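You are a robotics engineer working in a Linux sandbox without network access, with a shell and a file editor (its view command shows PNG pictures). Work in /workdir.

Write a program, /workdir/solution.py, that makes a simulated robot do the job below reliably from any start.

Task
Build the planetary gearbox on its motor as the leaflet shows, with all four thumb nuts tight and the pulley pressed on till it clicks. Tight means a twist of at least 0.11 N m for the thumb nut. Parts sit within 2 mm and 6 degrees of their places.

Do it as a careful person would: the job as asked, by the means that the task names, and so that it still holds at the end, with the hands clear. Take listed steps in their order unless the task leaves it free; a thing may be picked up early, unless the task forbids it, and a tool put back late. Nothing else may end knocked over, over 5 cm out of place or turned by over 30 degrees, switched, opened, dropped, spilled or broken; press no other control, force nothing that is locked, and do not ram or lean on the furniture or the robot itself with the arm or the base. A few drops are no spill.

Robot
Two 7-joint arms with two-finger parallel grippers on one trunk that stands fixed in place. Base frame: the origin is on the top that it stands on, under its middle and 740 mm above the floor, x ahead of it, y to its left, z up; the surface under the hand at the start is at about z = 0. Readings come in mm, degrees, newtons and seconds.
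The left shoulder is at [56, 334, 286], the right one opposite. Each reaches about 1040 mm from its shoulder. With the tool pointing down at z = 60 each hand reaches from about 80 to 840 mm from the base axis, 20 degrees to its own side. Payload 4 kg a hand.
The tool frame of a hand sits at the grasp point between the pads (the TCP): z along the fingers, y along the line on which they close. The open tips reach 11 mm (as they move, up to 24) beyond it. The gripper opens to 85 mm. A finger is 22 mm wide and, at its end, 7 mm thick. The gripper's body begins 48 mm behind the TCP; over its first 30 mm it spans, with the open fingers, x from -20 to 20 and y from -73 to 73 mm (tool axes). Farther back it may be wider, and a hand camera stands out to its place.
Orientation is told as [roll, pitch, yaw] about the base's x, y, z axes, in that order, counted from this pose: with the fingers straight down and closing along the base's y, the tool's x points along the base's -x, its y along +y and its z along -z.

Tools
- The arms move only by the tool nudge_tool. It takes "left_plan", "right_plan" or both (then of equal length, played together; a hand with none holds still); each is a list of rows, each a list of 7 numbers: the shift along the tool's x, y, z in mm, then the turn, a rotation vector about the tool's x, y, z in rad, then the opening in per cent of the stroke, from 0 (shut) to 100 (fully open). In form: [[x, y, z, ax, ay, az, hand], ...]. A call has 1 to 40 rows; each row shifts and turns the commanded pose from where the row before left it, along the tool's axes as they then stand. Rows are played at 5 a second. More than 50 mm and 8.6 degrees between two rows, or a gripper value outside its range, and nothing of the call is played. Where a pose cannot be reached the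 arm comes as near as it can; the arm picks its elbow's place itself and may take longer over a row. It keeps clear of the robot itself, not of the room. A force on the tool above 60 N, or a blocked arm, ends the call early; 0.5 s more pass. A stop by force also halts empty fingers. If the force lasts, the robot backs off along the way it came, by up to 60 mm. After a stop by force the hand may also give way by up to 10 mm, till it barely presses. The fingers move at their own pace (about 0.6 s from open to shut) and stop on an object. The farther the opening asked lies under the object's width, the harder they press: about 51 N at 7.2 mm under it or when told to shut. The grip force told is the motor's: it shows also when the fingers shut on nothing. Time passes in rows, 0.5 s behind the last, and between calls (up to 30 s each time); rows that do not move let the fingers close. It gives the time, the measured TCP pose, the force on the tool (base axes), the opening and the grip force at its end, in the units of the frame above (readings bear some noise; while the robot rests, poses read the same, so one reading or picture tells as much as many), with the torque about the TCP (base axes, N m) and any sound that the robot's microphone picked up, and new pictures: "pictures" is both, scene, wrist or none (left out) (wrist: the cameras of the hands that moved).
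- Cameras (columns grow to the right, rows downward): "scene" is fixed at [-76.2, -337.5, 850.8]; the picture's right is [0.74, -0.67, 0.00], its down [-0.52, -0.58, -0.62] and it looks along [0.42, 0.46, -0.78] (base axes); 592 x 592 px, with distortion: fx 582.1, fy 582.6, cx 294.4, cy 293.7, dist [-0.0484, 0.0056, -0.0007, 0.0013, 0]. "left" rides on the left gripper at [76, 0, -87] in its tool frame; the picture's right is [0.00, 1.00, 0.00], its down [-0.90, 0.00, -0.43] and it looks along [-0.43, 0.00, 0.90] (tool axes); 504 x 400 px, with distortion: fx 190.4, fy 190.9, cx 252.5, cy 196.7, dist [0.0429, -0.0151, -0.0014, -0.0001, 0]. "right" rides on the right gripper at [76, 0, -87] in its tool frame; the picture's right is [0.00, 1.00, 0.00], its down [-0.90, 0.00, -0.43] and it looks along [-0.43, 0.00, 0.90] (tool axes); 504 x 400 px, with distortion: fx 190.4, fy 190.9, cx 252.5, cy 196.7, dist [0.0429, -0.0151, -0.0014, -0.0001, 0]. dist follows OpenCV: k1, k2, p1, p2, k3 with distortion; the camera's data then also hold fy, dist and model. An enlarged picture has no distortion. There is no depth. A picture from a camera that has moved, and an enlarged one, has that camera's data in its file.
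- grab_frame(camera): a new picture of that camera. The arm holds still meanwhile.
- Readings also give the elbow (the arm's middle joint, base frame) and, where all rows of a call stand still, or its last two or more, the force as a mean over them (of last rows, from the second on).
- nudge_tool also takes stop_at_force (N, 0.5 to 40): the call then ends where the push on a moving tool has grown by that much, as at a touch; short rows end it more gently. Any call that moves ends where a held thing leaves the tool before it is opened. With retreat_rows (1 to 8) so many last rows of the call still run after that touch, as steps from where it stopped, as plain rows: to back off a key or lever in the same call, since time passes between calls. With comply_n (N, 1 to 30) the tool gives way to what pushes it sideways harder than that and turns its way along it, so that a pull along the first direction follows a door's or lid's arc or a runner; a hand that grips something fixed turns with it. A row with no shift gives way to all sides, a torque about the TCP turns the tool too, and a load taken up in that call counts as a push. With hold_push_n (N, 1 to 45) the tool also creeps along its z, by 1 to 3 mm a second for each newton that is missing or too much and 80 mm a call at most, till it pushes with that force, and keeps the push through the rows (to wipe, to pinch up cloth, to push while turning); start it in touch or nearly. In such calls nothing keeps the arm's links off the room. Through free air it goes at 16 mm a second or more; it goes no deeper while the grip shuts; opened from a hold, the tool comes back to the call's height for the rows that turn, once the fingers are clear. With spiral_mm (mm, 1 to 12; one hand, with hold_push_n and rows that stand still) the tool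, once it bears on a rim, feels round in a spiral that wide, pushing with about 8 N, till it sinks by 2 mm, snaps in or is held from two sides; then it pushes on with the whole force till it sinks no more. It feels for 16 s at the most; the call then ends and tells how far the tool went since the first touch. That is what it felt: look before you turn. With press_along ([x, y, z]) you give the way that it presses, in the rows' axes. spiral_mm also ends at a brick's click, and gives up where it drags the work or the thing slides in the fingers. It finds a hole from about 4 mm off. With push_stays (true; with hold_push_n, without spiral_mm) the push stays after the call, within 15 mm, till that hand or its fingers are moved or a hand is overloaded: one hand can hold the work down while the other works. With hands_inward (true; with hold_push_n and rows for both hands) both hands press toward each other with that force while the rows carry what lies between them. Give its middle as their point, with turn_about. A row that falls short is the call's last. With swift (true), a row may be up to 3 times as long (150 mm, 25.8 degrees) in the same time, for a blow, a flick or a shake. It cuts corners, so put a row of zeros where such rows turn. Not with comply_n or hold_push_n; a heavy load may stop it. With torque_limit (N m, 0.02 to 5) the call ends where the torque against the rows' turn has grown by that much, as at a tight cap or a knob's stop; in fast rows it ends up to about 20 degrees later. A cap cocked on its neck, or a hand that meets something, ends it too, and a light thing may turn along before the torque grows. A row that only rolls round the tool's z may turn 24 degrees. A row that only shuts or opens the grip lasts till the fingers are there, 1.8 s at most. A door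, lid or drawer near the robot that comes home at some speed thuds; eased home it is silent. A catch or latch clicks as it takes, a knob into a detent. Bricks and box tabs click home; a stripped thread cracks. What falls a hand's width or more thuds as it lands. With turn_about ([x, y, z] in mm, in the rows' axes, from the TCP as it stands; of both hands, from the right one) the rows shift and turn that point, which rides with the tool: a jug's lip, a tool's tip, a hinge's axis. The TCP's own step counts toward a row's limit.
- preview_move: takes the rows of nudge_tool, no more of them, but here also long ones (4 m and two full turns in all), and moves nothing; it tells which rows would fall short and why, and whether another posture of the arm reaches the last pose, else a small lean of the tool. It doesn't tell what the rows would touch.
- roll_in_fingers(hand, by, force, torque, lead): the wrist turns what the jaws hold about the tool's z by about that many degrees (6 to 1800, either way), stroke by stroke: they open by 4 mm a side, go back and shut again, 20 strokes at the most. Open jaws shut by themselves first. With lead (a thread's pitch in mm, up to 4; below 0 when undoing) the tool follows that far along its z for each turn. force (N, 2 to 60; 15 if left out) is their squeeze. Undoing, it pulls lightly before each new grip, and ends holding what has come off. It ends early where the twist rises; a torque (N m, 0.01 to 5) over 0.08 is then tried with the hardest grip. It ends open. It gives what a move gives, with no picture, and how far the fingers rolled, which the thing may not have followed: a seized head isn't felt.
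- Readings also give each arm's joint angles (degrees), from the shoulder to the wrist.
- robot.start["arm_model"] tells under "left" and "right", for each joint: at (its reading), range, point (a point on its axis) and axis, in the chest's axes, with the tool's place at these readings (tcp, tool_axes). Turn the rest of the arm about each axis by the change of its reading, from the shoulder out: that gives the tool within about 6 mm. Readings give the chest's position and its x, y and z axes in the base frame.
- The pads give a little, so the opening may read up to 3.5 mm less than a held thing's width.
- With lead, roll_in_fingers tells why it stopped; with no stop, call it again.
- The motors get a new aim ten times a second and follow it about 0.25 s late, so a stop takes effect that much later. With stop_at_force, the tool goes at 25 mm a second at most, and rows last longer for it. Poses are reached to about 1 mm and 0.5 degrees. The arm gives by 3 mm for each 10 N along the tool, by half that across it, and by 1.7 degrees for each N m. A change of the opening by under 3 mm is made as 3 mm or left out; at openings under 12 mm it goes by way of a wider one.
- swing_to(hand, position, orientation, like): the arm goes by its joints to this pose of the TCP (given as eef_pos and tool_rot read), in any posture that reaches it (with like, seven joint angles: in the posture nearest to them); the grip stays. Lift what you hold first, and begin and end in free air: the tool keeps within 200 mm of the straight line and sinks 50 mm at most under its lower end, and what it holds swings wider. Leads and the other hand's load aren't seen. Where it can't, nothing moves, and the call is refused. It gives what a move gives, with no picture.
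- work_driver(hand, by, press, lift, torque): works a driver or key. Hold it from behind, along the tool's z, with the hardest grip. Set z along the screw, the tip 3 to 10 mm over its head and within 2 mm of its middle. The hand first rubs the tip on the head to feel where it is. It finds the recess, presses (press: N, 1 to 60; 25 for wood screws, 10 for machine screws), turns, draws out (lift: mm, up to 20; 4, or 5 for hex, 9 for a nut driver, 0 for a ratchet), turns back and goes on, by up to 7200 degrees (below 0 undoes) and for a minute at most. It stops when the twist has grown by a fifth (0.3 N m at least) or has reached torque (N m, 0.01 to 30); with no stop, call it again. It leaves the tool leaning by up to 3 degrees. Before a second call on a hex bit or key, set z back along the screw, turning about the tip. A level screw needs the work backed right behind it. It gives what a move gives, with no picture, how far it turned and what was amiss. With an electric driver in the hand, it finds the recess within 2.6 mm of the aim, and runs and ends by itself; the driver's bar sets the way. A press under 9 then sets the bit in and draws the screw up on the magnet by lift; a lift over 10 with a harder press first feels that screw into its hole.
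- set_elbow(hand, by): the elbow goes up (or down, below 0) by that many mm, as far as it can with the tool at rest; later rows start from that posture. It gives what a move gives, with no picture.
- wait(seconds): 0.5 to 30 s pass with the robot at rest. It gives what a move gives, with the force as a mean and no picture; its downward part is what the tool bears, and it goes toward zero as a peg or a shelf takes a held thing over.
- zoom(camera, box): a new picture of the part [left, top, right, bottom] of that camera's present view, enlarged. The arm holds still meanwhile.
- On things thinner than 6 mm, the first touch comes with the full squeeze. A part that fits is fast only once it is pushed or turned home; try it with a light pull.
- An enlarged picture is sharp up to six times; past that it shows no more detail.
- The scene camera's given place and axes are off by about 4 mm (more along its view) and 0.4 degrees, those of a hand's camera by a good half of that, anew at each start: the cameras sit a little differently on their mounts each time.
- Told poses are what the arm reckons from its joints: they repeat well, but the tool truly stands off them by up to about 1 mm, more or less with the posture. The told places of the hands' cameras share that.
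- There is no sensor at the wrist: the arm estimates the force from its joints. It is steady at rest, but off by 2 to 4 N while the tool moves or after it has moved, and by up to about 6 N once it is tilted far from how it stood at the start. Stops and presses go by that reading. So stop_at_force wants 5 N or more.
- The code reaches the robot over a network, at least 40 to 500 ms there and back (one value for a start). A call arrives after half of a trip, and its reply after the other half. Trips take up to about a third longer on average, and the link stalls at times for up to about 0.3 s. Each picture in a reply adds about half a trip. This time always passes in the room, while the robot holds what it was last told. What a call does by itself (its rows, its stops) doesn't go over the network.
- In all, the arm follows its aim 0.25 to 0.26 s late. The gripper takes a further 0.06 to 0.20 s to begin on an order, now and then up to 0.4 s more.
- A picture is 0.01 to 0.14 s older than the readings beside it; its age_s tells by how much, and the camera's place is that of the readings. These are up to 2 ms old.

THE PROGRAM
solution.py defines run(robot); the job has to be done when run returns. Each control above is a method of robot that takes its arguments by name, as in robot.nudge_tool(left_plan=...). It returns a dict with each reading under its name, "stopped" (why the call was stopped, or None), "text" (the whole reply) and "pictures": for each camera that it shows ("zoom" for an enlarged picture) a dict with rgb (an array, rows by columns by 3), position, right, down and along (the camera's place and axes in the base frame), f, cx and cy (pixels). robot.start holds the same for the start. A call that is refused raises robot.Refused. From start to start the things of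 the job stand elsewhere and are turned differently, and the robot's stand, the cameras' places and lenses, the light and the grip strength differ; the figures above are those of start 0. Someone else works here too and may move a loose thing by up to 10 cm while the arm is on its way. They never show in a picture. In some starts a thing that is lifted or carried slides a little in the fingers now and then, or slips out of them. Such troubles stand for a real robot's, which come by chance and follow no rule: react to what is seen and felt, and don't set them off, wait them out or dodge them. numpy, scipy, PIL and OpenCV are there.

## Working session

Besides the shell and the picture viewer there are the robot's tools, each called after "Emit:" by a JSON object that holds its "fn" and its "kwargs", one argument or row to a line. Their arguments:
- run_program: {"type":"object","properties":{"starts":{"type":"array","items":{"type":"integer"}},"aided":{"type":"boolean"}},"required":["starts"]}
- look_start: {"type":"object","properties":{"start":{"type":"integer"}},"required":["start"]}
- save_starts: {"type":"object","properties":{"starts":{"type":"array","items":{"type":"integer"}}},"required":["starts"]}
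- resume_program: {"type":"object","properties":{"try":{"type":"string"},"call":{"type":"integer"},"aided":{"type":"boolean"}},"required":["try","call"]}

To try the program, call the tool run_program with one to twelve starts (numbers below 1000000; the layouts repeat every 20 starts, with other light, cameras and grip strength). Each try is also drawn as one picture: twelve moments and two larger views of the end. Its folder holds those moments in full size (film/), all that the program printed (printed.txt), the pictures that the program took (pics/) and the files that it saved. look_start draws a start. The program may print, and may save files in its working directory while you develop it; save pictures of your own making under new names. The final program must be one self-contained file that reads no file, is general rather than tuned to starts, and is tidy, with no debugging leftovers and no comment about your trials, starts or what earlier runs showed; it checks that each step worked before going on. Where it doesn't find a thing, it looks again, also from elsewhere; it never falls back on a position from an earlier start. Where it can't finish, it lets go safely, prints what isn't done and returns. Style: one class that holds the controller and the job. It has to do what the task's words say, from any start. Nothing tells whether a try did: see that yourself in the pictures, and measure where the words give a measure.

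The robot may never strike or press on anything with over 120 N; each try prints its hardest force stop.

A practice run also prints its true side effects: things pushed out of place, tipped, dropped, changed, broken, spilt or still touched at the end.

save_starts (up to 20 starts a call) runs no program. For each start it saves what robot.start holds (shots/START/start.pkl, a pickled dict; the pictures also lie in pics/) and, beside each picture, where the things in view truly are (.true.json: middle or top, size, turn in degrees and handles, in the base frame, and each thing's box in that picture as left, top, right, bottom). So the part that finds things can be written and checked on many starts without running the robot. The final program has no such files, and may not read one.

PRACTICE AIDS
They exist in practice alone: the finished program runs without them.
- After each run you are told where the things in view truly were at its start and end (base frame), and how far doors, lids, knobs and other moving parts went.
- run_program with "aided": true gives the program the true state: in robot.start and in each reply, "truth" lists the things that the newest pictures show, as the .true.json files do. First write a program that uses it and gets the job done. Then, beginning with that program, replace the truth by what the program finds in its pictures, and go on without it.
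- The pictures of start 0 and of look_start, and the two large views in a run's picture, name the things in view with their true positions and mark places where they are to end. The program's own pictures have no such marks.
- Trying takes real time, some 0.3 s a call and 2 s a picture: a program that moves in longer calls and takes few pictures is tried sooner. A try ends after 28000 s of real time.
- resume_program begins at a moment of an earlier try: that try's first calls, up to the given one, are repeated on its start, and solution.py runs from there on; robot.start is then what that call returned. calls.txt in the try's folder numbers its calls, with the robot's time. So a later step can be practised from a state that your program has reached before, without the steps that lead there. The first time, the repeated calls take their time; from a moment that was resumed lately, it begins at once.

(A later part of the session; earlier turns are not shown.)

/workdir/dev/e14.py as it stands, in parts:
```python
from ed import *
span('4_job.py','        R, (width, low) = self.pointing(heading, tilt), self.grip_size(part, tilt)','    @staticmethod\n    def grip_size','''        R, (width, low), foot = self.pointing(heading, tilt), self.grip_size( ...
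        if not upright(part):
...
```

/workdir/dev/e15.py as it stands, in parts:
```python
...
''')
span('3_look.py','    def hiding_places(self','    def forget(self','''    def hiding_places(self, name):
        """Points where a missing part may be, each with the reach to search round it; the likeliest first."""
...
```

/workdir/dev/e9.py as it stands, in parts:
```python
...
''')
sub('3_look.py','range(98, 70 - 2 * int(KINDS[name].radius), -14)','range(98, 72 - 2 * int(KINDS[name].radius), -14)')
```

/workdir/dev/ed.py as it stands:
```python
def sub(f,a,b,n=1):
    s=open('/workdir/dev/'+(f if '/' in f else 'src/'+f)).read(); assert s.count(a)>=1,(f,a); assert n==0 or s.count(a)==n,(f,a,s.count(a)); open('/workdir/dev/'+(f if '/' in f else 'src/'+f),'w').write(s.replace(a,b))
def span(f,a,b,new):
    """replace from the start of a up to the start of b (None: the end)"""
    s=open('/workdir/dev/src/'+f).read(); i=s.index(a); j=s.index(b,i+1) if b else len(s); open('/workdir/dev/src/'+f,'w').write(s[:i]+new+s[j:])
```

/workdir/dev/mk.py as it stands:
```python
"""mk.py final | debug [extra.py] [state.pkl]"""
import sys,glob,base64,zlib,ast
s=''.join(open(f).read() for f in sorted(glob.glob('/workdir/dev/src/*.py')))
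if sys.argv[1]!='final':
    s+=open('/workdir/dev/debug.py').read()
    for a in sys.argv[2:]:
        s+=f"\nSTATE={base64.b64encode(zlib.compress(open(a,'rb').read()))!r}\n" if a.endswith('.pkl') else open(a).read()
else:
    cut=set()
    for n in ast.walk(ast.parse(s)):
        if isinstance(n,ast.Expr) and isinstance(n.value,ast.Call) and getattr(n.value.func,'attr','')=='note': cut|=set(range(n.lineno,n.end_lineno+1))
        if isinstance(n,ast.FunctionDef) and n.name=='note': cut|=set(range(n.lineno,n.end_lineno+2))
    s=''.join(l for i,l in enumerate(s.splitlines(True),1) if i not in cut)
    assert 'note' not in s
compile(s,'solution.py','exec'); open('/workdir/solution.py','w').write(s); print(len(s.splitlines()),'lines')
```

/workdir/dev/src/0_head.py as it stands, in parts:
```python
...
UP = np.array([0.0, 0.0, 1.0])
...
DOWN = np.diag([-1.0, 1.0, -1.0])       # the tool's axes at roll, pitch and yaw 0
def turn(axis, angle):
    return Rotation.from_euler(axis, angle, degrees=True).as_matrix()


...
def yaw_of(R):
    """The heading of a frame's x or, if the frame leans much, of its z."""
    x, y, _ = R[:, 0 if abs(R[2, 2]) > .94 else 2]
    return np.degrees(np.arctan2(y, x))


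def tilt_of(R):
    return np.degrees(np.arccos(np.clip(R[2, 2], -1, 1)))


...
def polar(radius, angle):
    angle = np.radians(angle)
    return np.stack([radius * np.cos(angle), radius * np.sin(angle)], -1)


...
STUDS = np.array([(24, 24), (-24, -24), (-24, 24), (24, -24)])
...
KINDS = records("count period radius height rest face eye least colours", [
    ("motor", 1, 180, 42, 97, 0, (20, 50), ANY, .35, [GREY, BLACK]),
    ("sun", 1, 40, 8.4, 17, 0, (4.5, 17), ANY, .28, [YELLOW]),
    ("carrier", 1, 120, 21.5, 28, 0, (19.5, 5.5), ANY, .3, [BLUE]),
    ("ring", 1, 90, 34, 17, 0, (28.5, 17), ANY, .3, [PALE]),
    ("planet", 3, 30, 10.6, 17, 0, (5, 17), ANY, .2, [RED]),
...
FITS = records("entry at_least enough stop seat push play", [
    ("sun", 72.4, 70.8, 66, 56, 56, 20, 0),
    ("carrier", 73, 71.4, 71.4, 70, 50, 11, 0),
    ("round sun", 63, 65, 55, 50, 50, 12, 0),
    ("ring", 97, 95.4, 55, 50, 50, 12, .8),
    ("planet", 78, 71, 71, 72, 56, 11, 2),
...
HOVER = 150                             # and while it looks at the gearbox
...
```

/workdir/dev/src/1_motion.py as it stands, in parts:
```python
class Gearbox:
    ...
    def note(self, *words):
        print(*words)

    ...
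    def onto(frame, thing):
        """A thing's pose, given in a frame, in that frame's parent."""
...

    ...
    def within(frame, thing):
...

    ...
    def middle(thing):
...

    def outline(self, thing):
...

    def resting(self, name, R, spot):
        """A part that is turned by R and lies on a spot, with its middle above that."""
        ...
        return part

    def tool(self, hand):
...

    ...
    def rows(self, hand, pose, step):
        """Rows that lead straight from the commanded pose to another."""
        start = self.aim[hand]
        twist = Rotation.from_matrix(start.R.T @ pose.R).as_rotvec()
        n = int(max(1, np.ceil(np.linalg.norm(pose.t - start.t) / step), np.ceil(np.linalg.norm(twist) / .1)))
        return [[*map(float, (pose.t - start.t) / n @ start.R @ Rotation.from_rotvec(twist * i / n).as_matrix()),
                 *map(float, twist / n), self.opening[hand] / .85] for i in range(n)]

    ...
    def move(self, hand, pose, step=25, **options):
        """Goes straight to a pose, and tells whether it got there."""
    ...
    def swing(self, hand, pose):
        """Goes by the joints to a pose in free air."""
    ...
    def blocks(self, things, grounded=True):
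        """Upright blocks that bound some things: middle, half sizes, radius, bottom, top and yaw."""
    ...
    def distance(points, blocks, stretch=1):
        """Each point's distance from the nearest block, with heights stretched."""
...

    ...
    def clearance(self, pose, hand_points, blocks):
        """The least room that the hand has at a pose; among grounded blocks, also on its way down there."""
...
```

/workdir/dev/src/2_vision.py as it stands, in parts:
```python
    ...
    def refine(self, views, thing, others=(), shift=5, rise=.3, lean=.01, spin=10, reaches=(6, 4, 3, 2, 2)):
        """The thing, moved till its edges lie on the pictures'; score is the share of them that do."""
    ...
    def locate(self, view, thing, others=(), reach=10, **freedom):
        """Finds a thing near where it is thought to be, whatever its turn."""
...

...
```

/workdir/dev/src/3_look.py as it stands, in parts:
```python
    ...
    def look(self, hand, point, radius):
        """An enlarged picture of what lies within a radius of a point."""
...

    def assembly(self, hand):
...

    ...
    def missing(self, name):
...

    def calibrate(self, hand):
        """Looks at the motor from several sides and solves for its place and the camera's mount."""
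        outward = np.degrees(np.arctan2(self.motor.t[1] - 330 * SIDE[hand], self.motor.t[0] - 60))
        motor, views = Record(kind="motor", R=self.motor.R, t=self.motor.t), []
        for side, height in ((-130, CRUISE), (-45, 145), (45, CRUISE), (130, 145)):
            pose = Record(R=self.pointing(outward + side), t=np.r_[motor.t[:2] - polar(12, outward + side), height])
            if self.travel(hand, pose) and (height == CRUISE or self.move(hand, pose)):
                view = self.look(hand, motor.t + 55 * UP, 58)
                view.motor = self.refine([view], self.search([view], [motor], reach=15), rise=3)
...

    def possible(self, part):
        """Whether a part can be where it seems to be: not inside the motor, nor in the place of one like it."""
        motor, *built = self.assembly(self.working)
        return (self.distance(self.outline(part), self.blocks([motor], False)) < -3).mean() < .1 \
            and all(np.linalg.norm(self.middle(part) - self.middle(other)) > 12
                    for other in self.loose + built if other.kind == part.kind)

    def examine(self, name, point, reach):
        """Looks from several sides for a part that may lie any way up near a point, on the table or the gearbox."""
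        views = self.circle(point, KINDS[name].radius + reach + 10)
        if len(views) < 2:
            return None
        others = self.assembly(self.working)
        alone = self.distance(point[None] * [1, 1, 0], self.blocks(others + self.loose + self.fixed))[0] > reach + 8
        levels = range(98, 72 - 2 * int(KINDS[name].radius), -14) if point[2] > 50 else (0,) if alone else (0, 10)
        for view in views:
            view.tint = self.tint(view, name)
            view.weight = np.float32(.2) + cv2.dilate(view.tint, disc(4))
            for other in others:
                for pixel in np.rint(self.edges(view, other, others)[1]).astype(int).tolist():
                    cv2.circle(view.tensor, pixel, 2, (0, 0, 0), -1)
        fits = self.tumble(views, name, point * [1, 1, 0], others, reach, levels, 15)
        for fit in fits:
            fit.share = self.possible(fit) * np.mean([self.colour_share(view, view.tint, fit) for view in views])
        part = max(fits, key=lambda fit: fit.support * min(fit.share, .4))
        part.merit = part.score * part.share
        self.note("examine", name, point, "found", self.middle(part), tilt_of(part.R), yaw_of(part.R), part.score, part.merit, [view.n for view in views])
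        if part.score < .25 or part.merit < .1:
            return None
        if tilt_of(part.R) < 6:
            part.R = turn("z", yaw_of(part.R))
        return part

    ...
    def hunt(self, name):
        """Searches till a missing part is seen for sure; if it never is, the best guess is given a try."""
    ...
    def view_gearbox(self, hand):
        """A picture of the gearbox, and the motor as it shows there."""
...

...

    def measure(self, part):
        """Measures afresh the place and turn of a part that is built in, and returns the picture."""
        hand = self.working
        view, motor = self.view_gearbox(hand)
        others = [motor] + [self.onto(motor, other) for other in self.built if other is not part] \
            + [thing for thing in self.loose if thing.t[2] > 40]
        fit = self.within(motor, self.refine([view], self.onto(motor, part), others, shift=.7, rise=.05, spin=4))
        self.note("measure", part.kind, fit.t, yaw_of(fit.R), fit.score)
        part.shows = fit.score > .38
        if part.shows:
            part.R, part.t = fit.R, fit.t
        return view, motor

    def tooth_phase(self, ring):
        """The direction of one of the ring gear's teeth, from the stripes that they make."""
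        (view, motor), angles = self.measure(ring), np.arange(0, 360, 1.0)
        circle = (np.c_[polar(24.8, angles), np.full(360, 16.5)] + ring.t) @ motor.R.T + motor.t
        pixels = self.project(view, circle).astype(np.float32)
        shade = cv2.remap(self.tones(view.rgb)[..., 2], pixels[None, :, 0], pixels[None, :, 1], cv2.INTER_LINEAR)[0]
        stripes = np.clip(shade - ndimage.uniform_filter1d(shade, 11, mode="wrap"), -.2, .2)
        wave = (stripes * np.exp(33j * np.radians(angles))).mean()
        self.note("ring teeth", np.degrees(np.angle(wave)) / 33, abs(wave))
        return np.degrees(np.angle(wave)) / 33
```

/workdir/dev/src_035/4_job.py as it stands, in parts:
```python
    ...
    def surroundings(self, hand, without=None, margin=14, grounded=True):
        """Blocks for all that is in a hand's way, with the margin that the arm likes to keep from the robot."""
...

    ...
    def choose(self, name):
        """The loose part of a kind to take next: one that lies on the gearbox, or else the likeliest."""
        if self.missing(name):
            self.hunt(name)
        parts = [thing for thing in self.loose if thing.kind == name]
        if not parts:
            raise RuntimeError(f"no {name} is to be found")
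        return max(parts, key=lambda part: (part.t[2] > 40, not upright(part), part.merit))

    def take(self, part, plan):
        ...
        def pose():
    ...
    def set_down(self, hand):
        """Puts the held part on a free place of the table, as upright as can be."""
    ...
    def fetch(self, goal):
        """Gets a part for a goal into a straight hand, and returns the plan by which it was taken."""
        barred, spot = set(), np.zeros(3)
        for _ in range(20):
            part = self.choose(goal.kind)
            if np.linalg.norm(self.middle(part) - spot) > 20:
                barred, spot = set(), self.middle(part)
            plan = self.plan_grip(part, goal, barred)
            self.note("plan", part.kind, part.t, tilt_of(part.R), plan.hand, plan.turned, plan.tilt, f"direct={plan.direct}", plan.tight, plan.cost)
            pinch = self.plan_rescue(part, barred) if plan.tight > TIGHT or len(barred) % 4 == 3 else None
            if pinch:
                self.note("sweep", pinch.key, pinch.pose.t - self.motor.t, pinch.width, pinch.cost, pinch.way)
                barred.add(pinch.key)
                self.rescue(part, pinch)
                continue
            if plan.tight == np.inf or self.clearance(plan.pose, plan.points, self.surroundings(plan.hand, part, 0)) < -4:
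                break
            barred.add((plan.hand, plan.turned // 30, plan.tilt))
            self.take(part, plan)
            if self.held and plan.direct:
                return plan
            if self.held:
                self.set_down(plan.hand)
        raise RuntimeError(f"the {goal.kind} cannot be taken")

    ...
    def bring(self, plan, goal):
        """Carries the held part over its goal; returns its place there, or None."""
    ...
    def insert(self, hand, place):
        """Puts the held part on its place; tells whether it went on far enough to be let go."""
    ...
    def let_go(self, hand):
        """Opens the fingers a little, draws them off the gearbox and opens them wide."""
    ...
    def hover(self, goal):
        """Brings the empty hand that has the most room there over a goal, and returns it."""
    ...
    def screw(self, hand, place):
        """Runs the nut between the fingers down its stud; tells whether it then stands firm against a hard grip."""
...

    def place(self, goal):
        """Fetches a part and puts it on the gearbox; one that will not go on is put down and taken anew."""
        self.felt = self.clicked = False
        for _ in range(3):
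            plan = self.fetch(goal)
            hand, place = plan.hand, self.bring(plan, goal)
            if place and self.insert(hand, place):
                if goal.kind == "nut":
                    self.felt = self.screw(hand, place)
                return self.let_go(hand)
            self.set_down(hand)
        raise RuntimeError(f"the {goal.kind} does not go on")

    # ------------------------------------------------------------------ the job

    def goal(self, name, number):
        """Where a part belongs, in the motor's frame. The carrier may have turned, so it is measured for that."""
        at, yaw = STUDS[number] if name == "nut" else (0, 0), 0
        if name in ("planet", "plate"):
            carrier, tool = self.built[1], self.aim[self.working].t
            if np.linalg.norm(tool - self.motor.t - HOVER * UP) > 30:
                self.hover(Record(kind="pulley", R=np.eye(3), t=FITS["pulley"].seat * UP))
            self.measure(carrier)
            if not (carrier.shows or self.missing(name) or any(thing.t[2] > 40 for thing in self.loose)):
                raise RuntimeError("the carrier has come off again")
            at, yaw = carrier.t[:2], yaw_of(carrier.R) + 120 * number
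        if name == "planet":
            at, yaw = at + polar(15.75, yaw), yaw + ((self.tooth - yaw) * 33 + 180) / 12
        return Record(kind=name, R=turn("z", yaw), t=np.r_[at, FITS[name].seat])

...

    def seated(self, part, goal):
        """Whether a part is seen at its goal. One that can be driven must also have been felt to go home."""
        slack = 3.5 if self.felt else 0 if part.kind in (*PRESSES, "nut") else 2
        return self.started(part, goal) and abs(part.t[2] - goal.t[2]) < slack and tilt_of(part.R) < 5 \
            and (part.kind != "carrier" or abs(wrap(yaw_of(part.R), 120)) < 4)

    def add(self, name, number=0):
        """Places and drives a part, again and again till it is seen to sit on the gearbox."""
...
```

```bash
cd /workdir/runs; cat 03[45]*/log.txt | grep '^inspect nut' | tr -d '[]' | awk '{print $5, $8, $9}' | sort -n | head -8 | tr '\n' ';'; echo
cd /workdir/dev; cp -r src src_036; cat > e16.py <<'EOF'
from ed import *
span('3_look.py','    def possible(self, part):','    def examine(','''    def possible(self, part):
        """Whether a part can be where it seems to be: not sunk into the gearbox, nor in the place of one like it."""
        motor, *built = self.assembly(self.working)
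        solid = self.blocks([motor] + built * (part.kind in ("nut", "pulley")), grounded=False)
        return (self.distance(self.outline(part), solid) < -2.6).mean() < .08 \\
            and all(np.linalg.norm(self.middle(part) - self.middle(other)) > 12
                    for other in self.loose + built if other.kind == part.kind)

''')
sub('3_look.py','range(98, 72 - 2 * int','range(98, 70 - 2 * int')
span('3_look.py','    def measure(self, part):','    def tooth_phase(','''    def measure(self, part, spins=(0,)):
        """Measures afresh the place and turn of a part that is built in, and returns the picture."""
        view, motor = self.view_gearbox(self.working)
        others = [motor] + [self.onto(motor, other) for other in self.built if other is not part] + self.strays()
        trials = [self.onto(motor, Record(kind=part.kind, R=turn("z", spin) @ part.R, t=part.t)) for spin in spins]
        fits = [self.refine([view], trial, others, shift=.7, rise=.05, spin=4) for trial in trials]
        fit = self.within(motor, max(fits, key=lambda fit: fit.score + .04 * (fit is fits[0])))
        self.note("measure", part.kind, fit.t, yaw_of(fit.R), fit.score)
        part.shows = fit.score > .38
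        if part.shows:
            part.R, part.t = fit.R, fit.t
        return view, motor

''')
sub('3_look.py','''    def calibrate(self, hand):''','''    def strays(self):
        """The loose parts that lie on the gearbox."""
        return [thing for thing in self.loose if thing.t[2] > 40]

    def calibrate(self, hand):''')
sub('4_job.py','''            if np.linalg.norm(self.middle(part) - spot) > 20:
''','''            if spot[2] > 50 > self.middle(part)[2]:
                raise InterruptedError("the gearbox may have been disturbed")
            if np.linalg.norm(self.middle(part) - spot) > 20:
''')
span('4_job.py','    def place(self, goal):','    # ------------------------------------------------------------------ the job','''    def place(self, goal):
        """Fetches a part and puts it on the gearbox; one that will not go on is put down again."""
        self.felt = self.clicked = False
        plan = self.fetch(goal)
        hand, place = plan.hand, self.bring(plan, goal)
        if not (place and self.insert(hand, place)):
            self.set_down(hand)
            raise InterruptedError("the part does not go on")
        if goal.kind == "nut":
            self.felt = self.screw(hand, place)
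        self.let_go(hand)

''')
span('4_job.py','    def goal(self, name, number):','    def seated(','''    def gone(self, part, name):
        """Measures a built-in part from above; tells whether it is gone, with no part of a kind there to hide it."""
        if np.linalg.norm(self.aim[self.working].t - self.motor.t - HOVER * UP) > 30:
            self.hover(Record(kind="pulley", R=np.eye(3), t=FITS["pulley"].seat * UP))
        self.measure(part, spins=(0, -8, 8, -16, 16))
        return not (part.shows or self.missing(name) or self.strays())

    def goal(self, name, number):
        """Where a part belongs, in the motor's frame. The carrier may have turned, so it is measured for that."""
        at, yaw = STUDS[number] if name == "nut" else (0, 0), 0
        if name in ("planet", "plate"):
            carrier = self.built[1]
            if self.gone(carrier, name):
                raise RuntimeError("the carrier has come off again")
            at, yaw = carrier.t[:2], yaw_of(carrier.R) + 120 * number
        if name == "planet":
            at, yaw = at + polar(15.75, yaw), yaw + ((self.tooth - yaw) * 33 + 180) / 12
        return Record(kind=name, R=turn("z", yaw), t=np.r_[at, FITS[name].seat])

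    @staticmethod
    def started(part, goal):
        """Whether a part is on the shaft or pins of its goal, though perhaps not home."""
        return np.linalg.norm((part.t - goal.t)[:2]) < 3 and tilt_of(part.R) < 20 \\
            and goal.t[2] - 3 < part.t[2] < FITS[part.kind].entry + .5

''')
sub('4_job.py','(part.kind != "carrier" or abs','(part.kind not in ("carrier", "plate") or abs')
sub('4_job.py','''            self.hunt(name)
            goal = self.goal(name, number)
''','''            if self.missing(name):
                self.hunt(name)
            if name == "cover" and self.gone(self.built[-1], name):
                self.lost_at = self.onto(self.motor, self.built.pop()).t
                self.add("plate")
            goal = self.goal(name, number)
''')
EOF
python e16.py && python mk.py final && awk 'length>120{print FILENAME": "FNR": "length}' src/*.py
```

```text
-5.78 0.16 False;0.46 0.75 True;0.52 0.77 True;0.55 0.80 True;0.57 0.85 True;0.69 0.74 True;0.69 0.83 True;0.7 0.77 True;
1563 lines
src/0_head.py: 177: 121
src/1_motion.py: 130: 121
src/1_motion.py: 181: 125
src/1_motion.py: 246: 123
src/2_vision.py: 42: 125
src/2_vision.py: 180: 121
src/2_vision.py: 181: 123
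src/2_vision.py: 285: 123
src/3_look.py: 183: 154
src/3_look.py: 247: 126
src/3_look.py: 251: 141
src/4_job.py: 84: 125
src/4_job.py: 241: 148
src/4_job.py: 248: 122
src/4_job.py: 268: 132
src/4_job.py: 294: 128
src/4_job.py: 350: 121
src/4_job.py: 355: 125
src/4_job.py: 370: 147
```

```bash
cd /workdir/dev; python mk.py final; awk 'length>120{print FNR": "$0}' ../solution.py; grep -n 'strays\|def gone' ../solution.py
```

```text
1563 lines
177: TRIES = [(0, 0, 0), (.8, 0, 1), (-.8, 0, -1), (0, .8, -1), (0, -.8, 1), (1.6, 0, 0), (-1.6, 0, 0), (0, 0, 2), (0, 0, -2)]
316:             self.aim[hand] = Record(R=start.R @ Rotation.from_rotvec(share * twist).as_matrix(), t=start.t + share * way)
367:         return self.swing(hand, above) or not self.reply["stopped"] and self.swing(hand, halfway) and self.swing(hand, above)
432:         near = blocks[np.linalg.norm(blocks[:, :2] - pose.t[:2], axis=1) - blocks[:, 4] < 120 + 5 * tilt_of(DOWN @ pose.R)]
497:         x, y, z = (np.clip(start[:, None] + .5 + ray[:, None] * steps, 0, length - 1).astype(np.int32) for start, ray, length
635:             turns = product(range(0, 360, 15), spins) if tilt % 180 else product(np.arange(0, period or 1, 8), spins[:1])
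636:             trials = [self.resting(name, turn("ZYZ", [heading, tilt, spin]), spot + level * UP) for heading, spin in turns]
740:             thing = self.locate(plan, Record(kind=name, R=np.eye(3), t=place + kind.rest * UP), reach=.6 * kind.radius + 3)
1018:         view = self.look(hand, self.middle(self.onto(self.tool(hand), self.held)), max(KINDS[self.held.kind].radius + 14, 40))
1147:             - np.maximum(0, 210 - np.hypot(*spots.T[:2])) - np.linalg.norm(spots - self.aim[hand].t * [1, 1, 0], axis=1) / 25
1304:             if plan.tight == np.inf or self.clearance(plan.pose, plan.points, self.surroundings(plan.hand, part, 0)) < -4:
1408:             self.move(hand, Record(R=turn("z", spins.pop() if firm else 0) @ aim.R, t=aim.t + np.r_[aside, -deeper]), step=1)
859:    def strays(self):
1046:        others = [motor] + [self.onto(motor, other) for other in self.built if other is not part] + self.strays()
1464:    def gone(self, part, name):
1469:        return not (part.shows or self.missing(name) or self.strays())
```

```bash
cd /workdir/dev; cat > e17.py <<'EOF'
from ed import *
sub('0_head.py','(0, -.8, 1), (1.6, 0, 0), (-1.6, 0, 0), (0, 0, 2), (0, 0, -2)]','(0, -.8, 1),\n         (1.6, 0, 0), (-1.6, 0, 0), (0, 0, 2), (0, 0, -2)]')
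sub('1_motion.py','''            twist = Rotation.from_matrix(start.R.T @ pose.R).as_rotvec()
            self.aim[hand] = Record(R=start.R @ Rotation.from_rotvec(share * twist).as_matrix(), t=start.t + share * way)
''','''            twist = share * Rotation.from_matrix(start.R.T @ pose.R).as_rotvec()
            self.aim[hand] = Record(R=start.R @ Rotation.from_rotvec(twist).as_matrix(), t=start.t + share * way)
''')
sub('1_motion.py','''        return self.swing(hand, above) or not self.reply["stopped"] and self.swing(hand, halfway) and self.swing(hand, above)
''','''        if self.swing(hand, above):
            return True
        return not self.reply["stopped"] and self.swing(hand, halfway) and self.swing(hand, above)
''')
sub('1_motion.py','''        near = blocks[np.linalg.norm(blocks[:, :2] - pose.t[:2], axis=1) - blocks[:, 4] < 120 + 5 * tilt_of(DOWN @ pose.R)]
''','''        reach = 120 + 5 * tilt_of(DOWN @ pose.R)
        near = blocks[np.linalg.norm(blocks[:, :2] - pose.t[:2], axis=1) - blocks[:, 4] < reach]
''')
sub('2_vision.py','''        x, y, z = (np.clip(start[:, None] + .5 + ray[:, None] * steps, 0, length - 1).astype(np.int32) for start, ray, length
                   in zip(np.float32(points[hidden].T), np.float32(rays[hidden].T), size.tolist()))
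''','''        axes = zip(np.float32(points[hidden].T), np.float32(rays[hidden].T), size.tolist())
        x, y, z = (np.clip(start[:, None] + .5 + ray[:, None] * steps, 0, length - 1).astype(np.int32)
                   for start, ray, length in axes)
''')
sub('2_vision.py','''            turns = product(range(0, 360, 15), spins) if tilt % 180 else product(np.arange(0, period or 1, 8), spins[:1])
            trials = [self.resting(name, turn("ZYZ", [heading, tilt, spin]), spot + level * UP) for heading, spin in turns]
''','''            headings, spins = (range(0, 360, 15), spins) if tilt % 180 else (np.arange(0, period or 1, 8), spins[:1])
            trials = [self.resting(name, turn("ZYZ", [heading, tilt, spin]), spot + level * UP)
                      for heading, spin in product(headings, spins)]
''')
sub('2_vision.py','''            thing = self.locate(plan, Record(kind=name, R=np.eye(3), t=place + kind.rest * UP), reach=.6 * kind.radius + 3)
''','''            guess = Record(kind=name, R=np.eye(3), t=place + kind.rest * UP)
            thing = self.locate(plan, guess, reach=.6 * kind.radius + 3)
''')
sub('3_look.py','''        view = self.look(hand, self.middle(self.onto(self.tool(hand), self.held)), max(KINDS[self.held.kind].radius + 14, 40))
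''','''        radius = max(KINDS[self.held.kind].radius + 14, 40)
        view = self.look(hand, self.middle(self.onto(self.tool(hand), self.held)), radius)
''')
sub('4_job.py','''        merit = np.minimum(room - KINDS[name].radius, 55) - np.maximum(0, 290 - from_feet) \\
            - np.maximum(0, 210 - np.hypot(*spots.T[:2])) - np.linalg.norm(spots - self.aim[hand].t * [1, 1, 0], axis=1) / 25
''','''        from_trunk, from_hand = np.hypot(*spots.T[:2]), np.hypot(*(spots - self.aim[hand].t).T[:2])
        merit = np.minimum(room - KINDS[name].radius, 55) - np.maximum(0, 290 - from_feet) \\
            - np.maximum(0, 210 - from_trunk) - from_hand / 25
''')
sub('4_job.py','''            if plan.tight == np.inf or self.clearance(plan.pose, plan.points, self.surroundings(plan.hand, part, 0)) < -4:
''','''            blocks = self.surroundings(plan.hand, part, 0)
            if plan.tight == np.inf or self.clearance(plan.pose, plan.points, blocks) < -4:
''')
sub('4_job.py','''            self.move(hand, Record(R=turn("z", spins.pop() if firm else 0) @ aim.R, t=aim.t + np.r_[aside, -deeper]), step=1)
''','''            spin = spins.pop() if firm else 0
            self.move(hand, Record(R=turn("z", spin) @ aim.R, t=aim.t + np.r_[aside, -deeper]), step=1)
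''')
EOF
python e17.py && python mk.py final && awk 'length>120{print FNR": "$0}' ../solution.py; python -m pyflakes ../solution.py 2>&1 | head; python - <<'EOF'
import re,ast
s=open('/workdir/solution.py').read()
t=ast.parse(s)
for n in ast.walk(t):
    if isinstance(n,ast.FunctionDef) and len(re.findall(r'\b'+n.name+r'\b',s))<2: print('unused',n.name)
    if isinstance(n,ast.FunctionDef):
        st={x.id for x in ast.walk(n) if isinstance(x,ast.Name) and isinstance(x.ctx,ast.Store)}|{a.arg for a in n.args.args}
        ld={x.id for x in ast.walk(n) if isinstance(x,ast.Name) and isinstance(x.ctx,ast.Load)}
        if st-ld-{'_'}: print(n.name, st-ld-{'_'})
for n in t.body:
    if isinstance(n,ast.Assign):
        for x in ast.walk(n.targets[0]):
            if isinstance(x,ast.Name) and len(re.findall(r'\b'+x.id+r'\b',s))<2: print('unused',x.id)
EOF
```

```text
1574 lines
python3.13: No module named pyflakes
unused __init__
```

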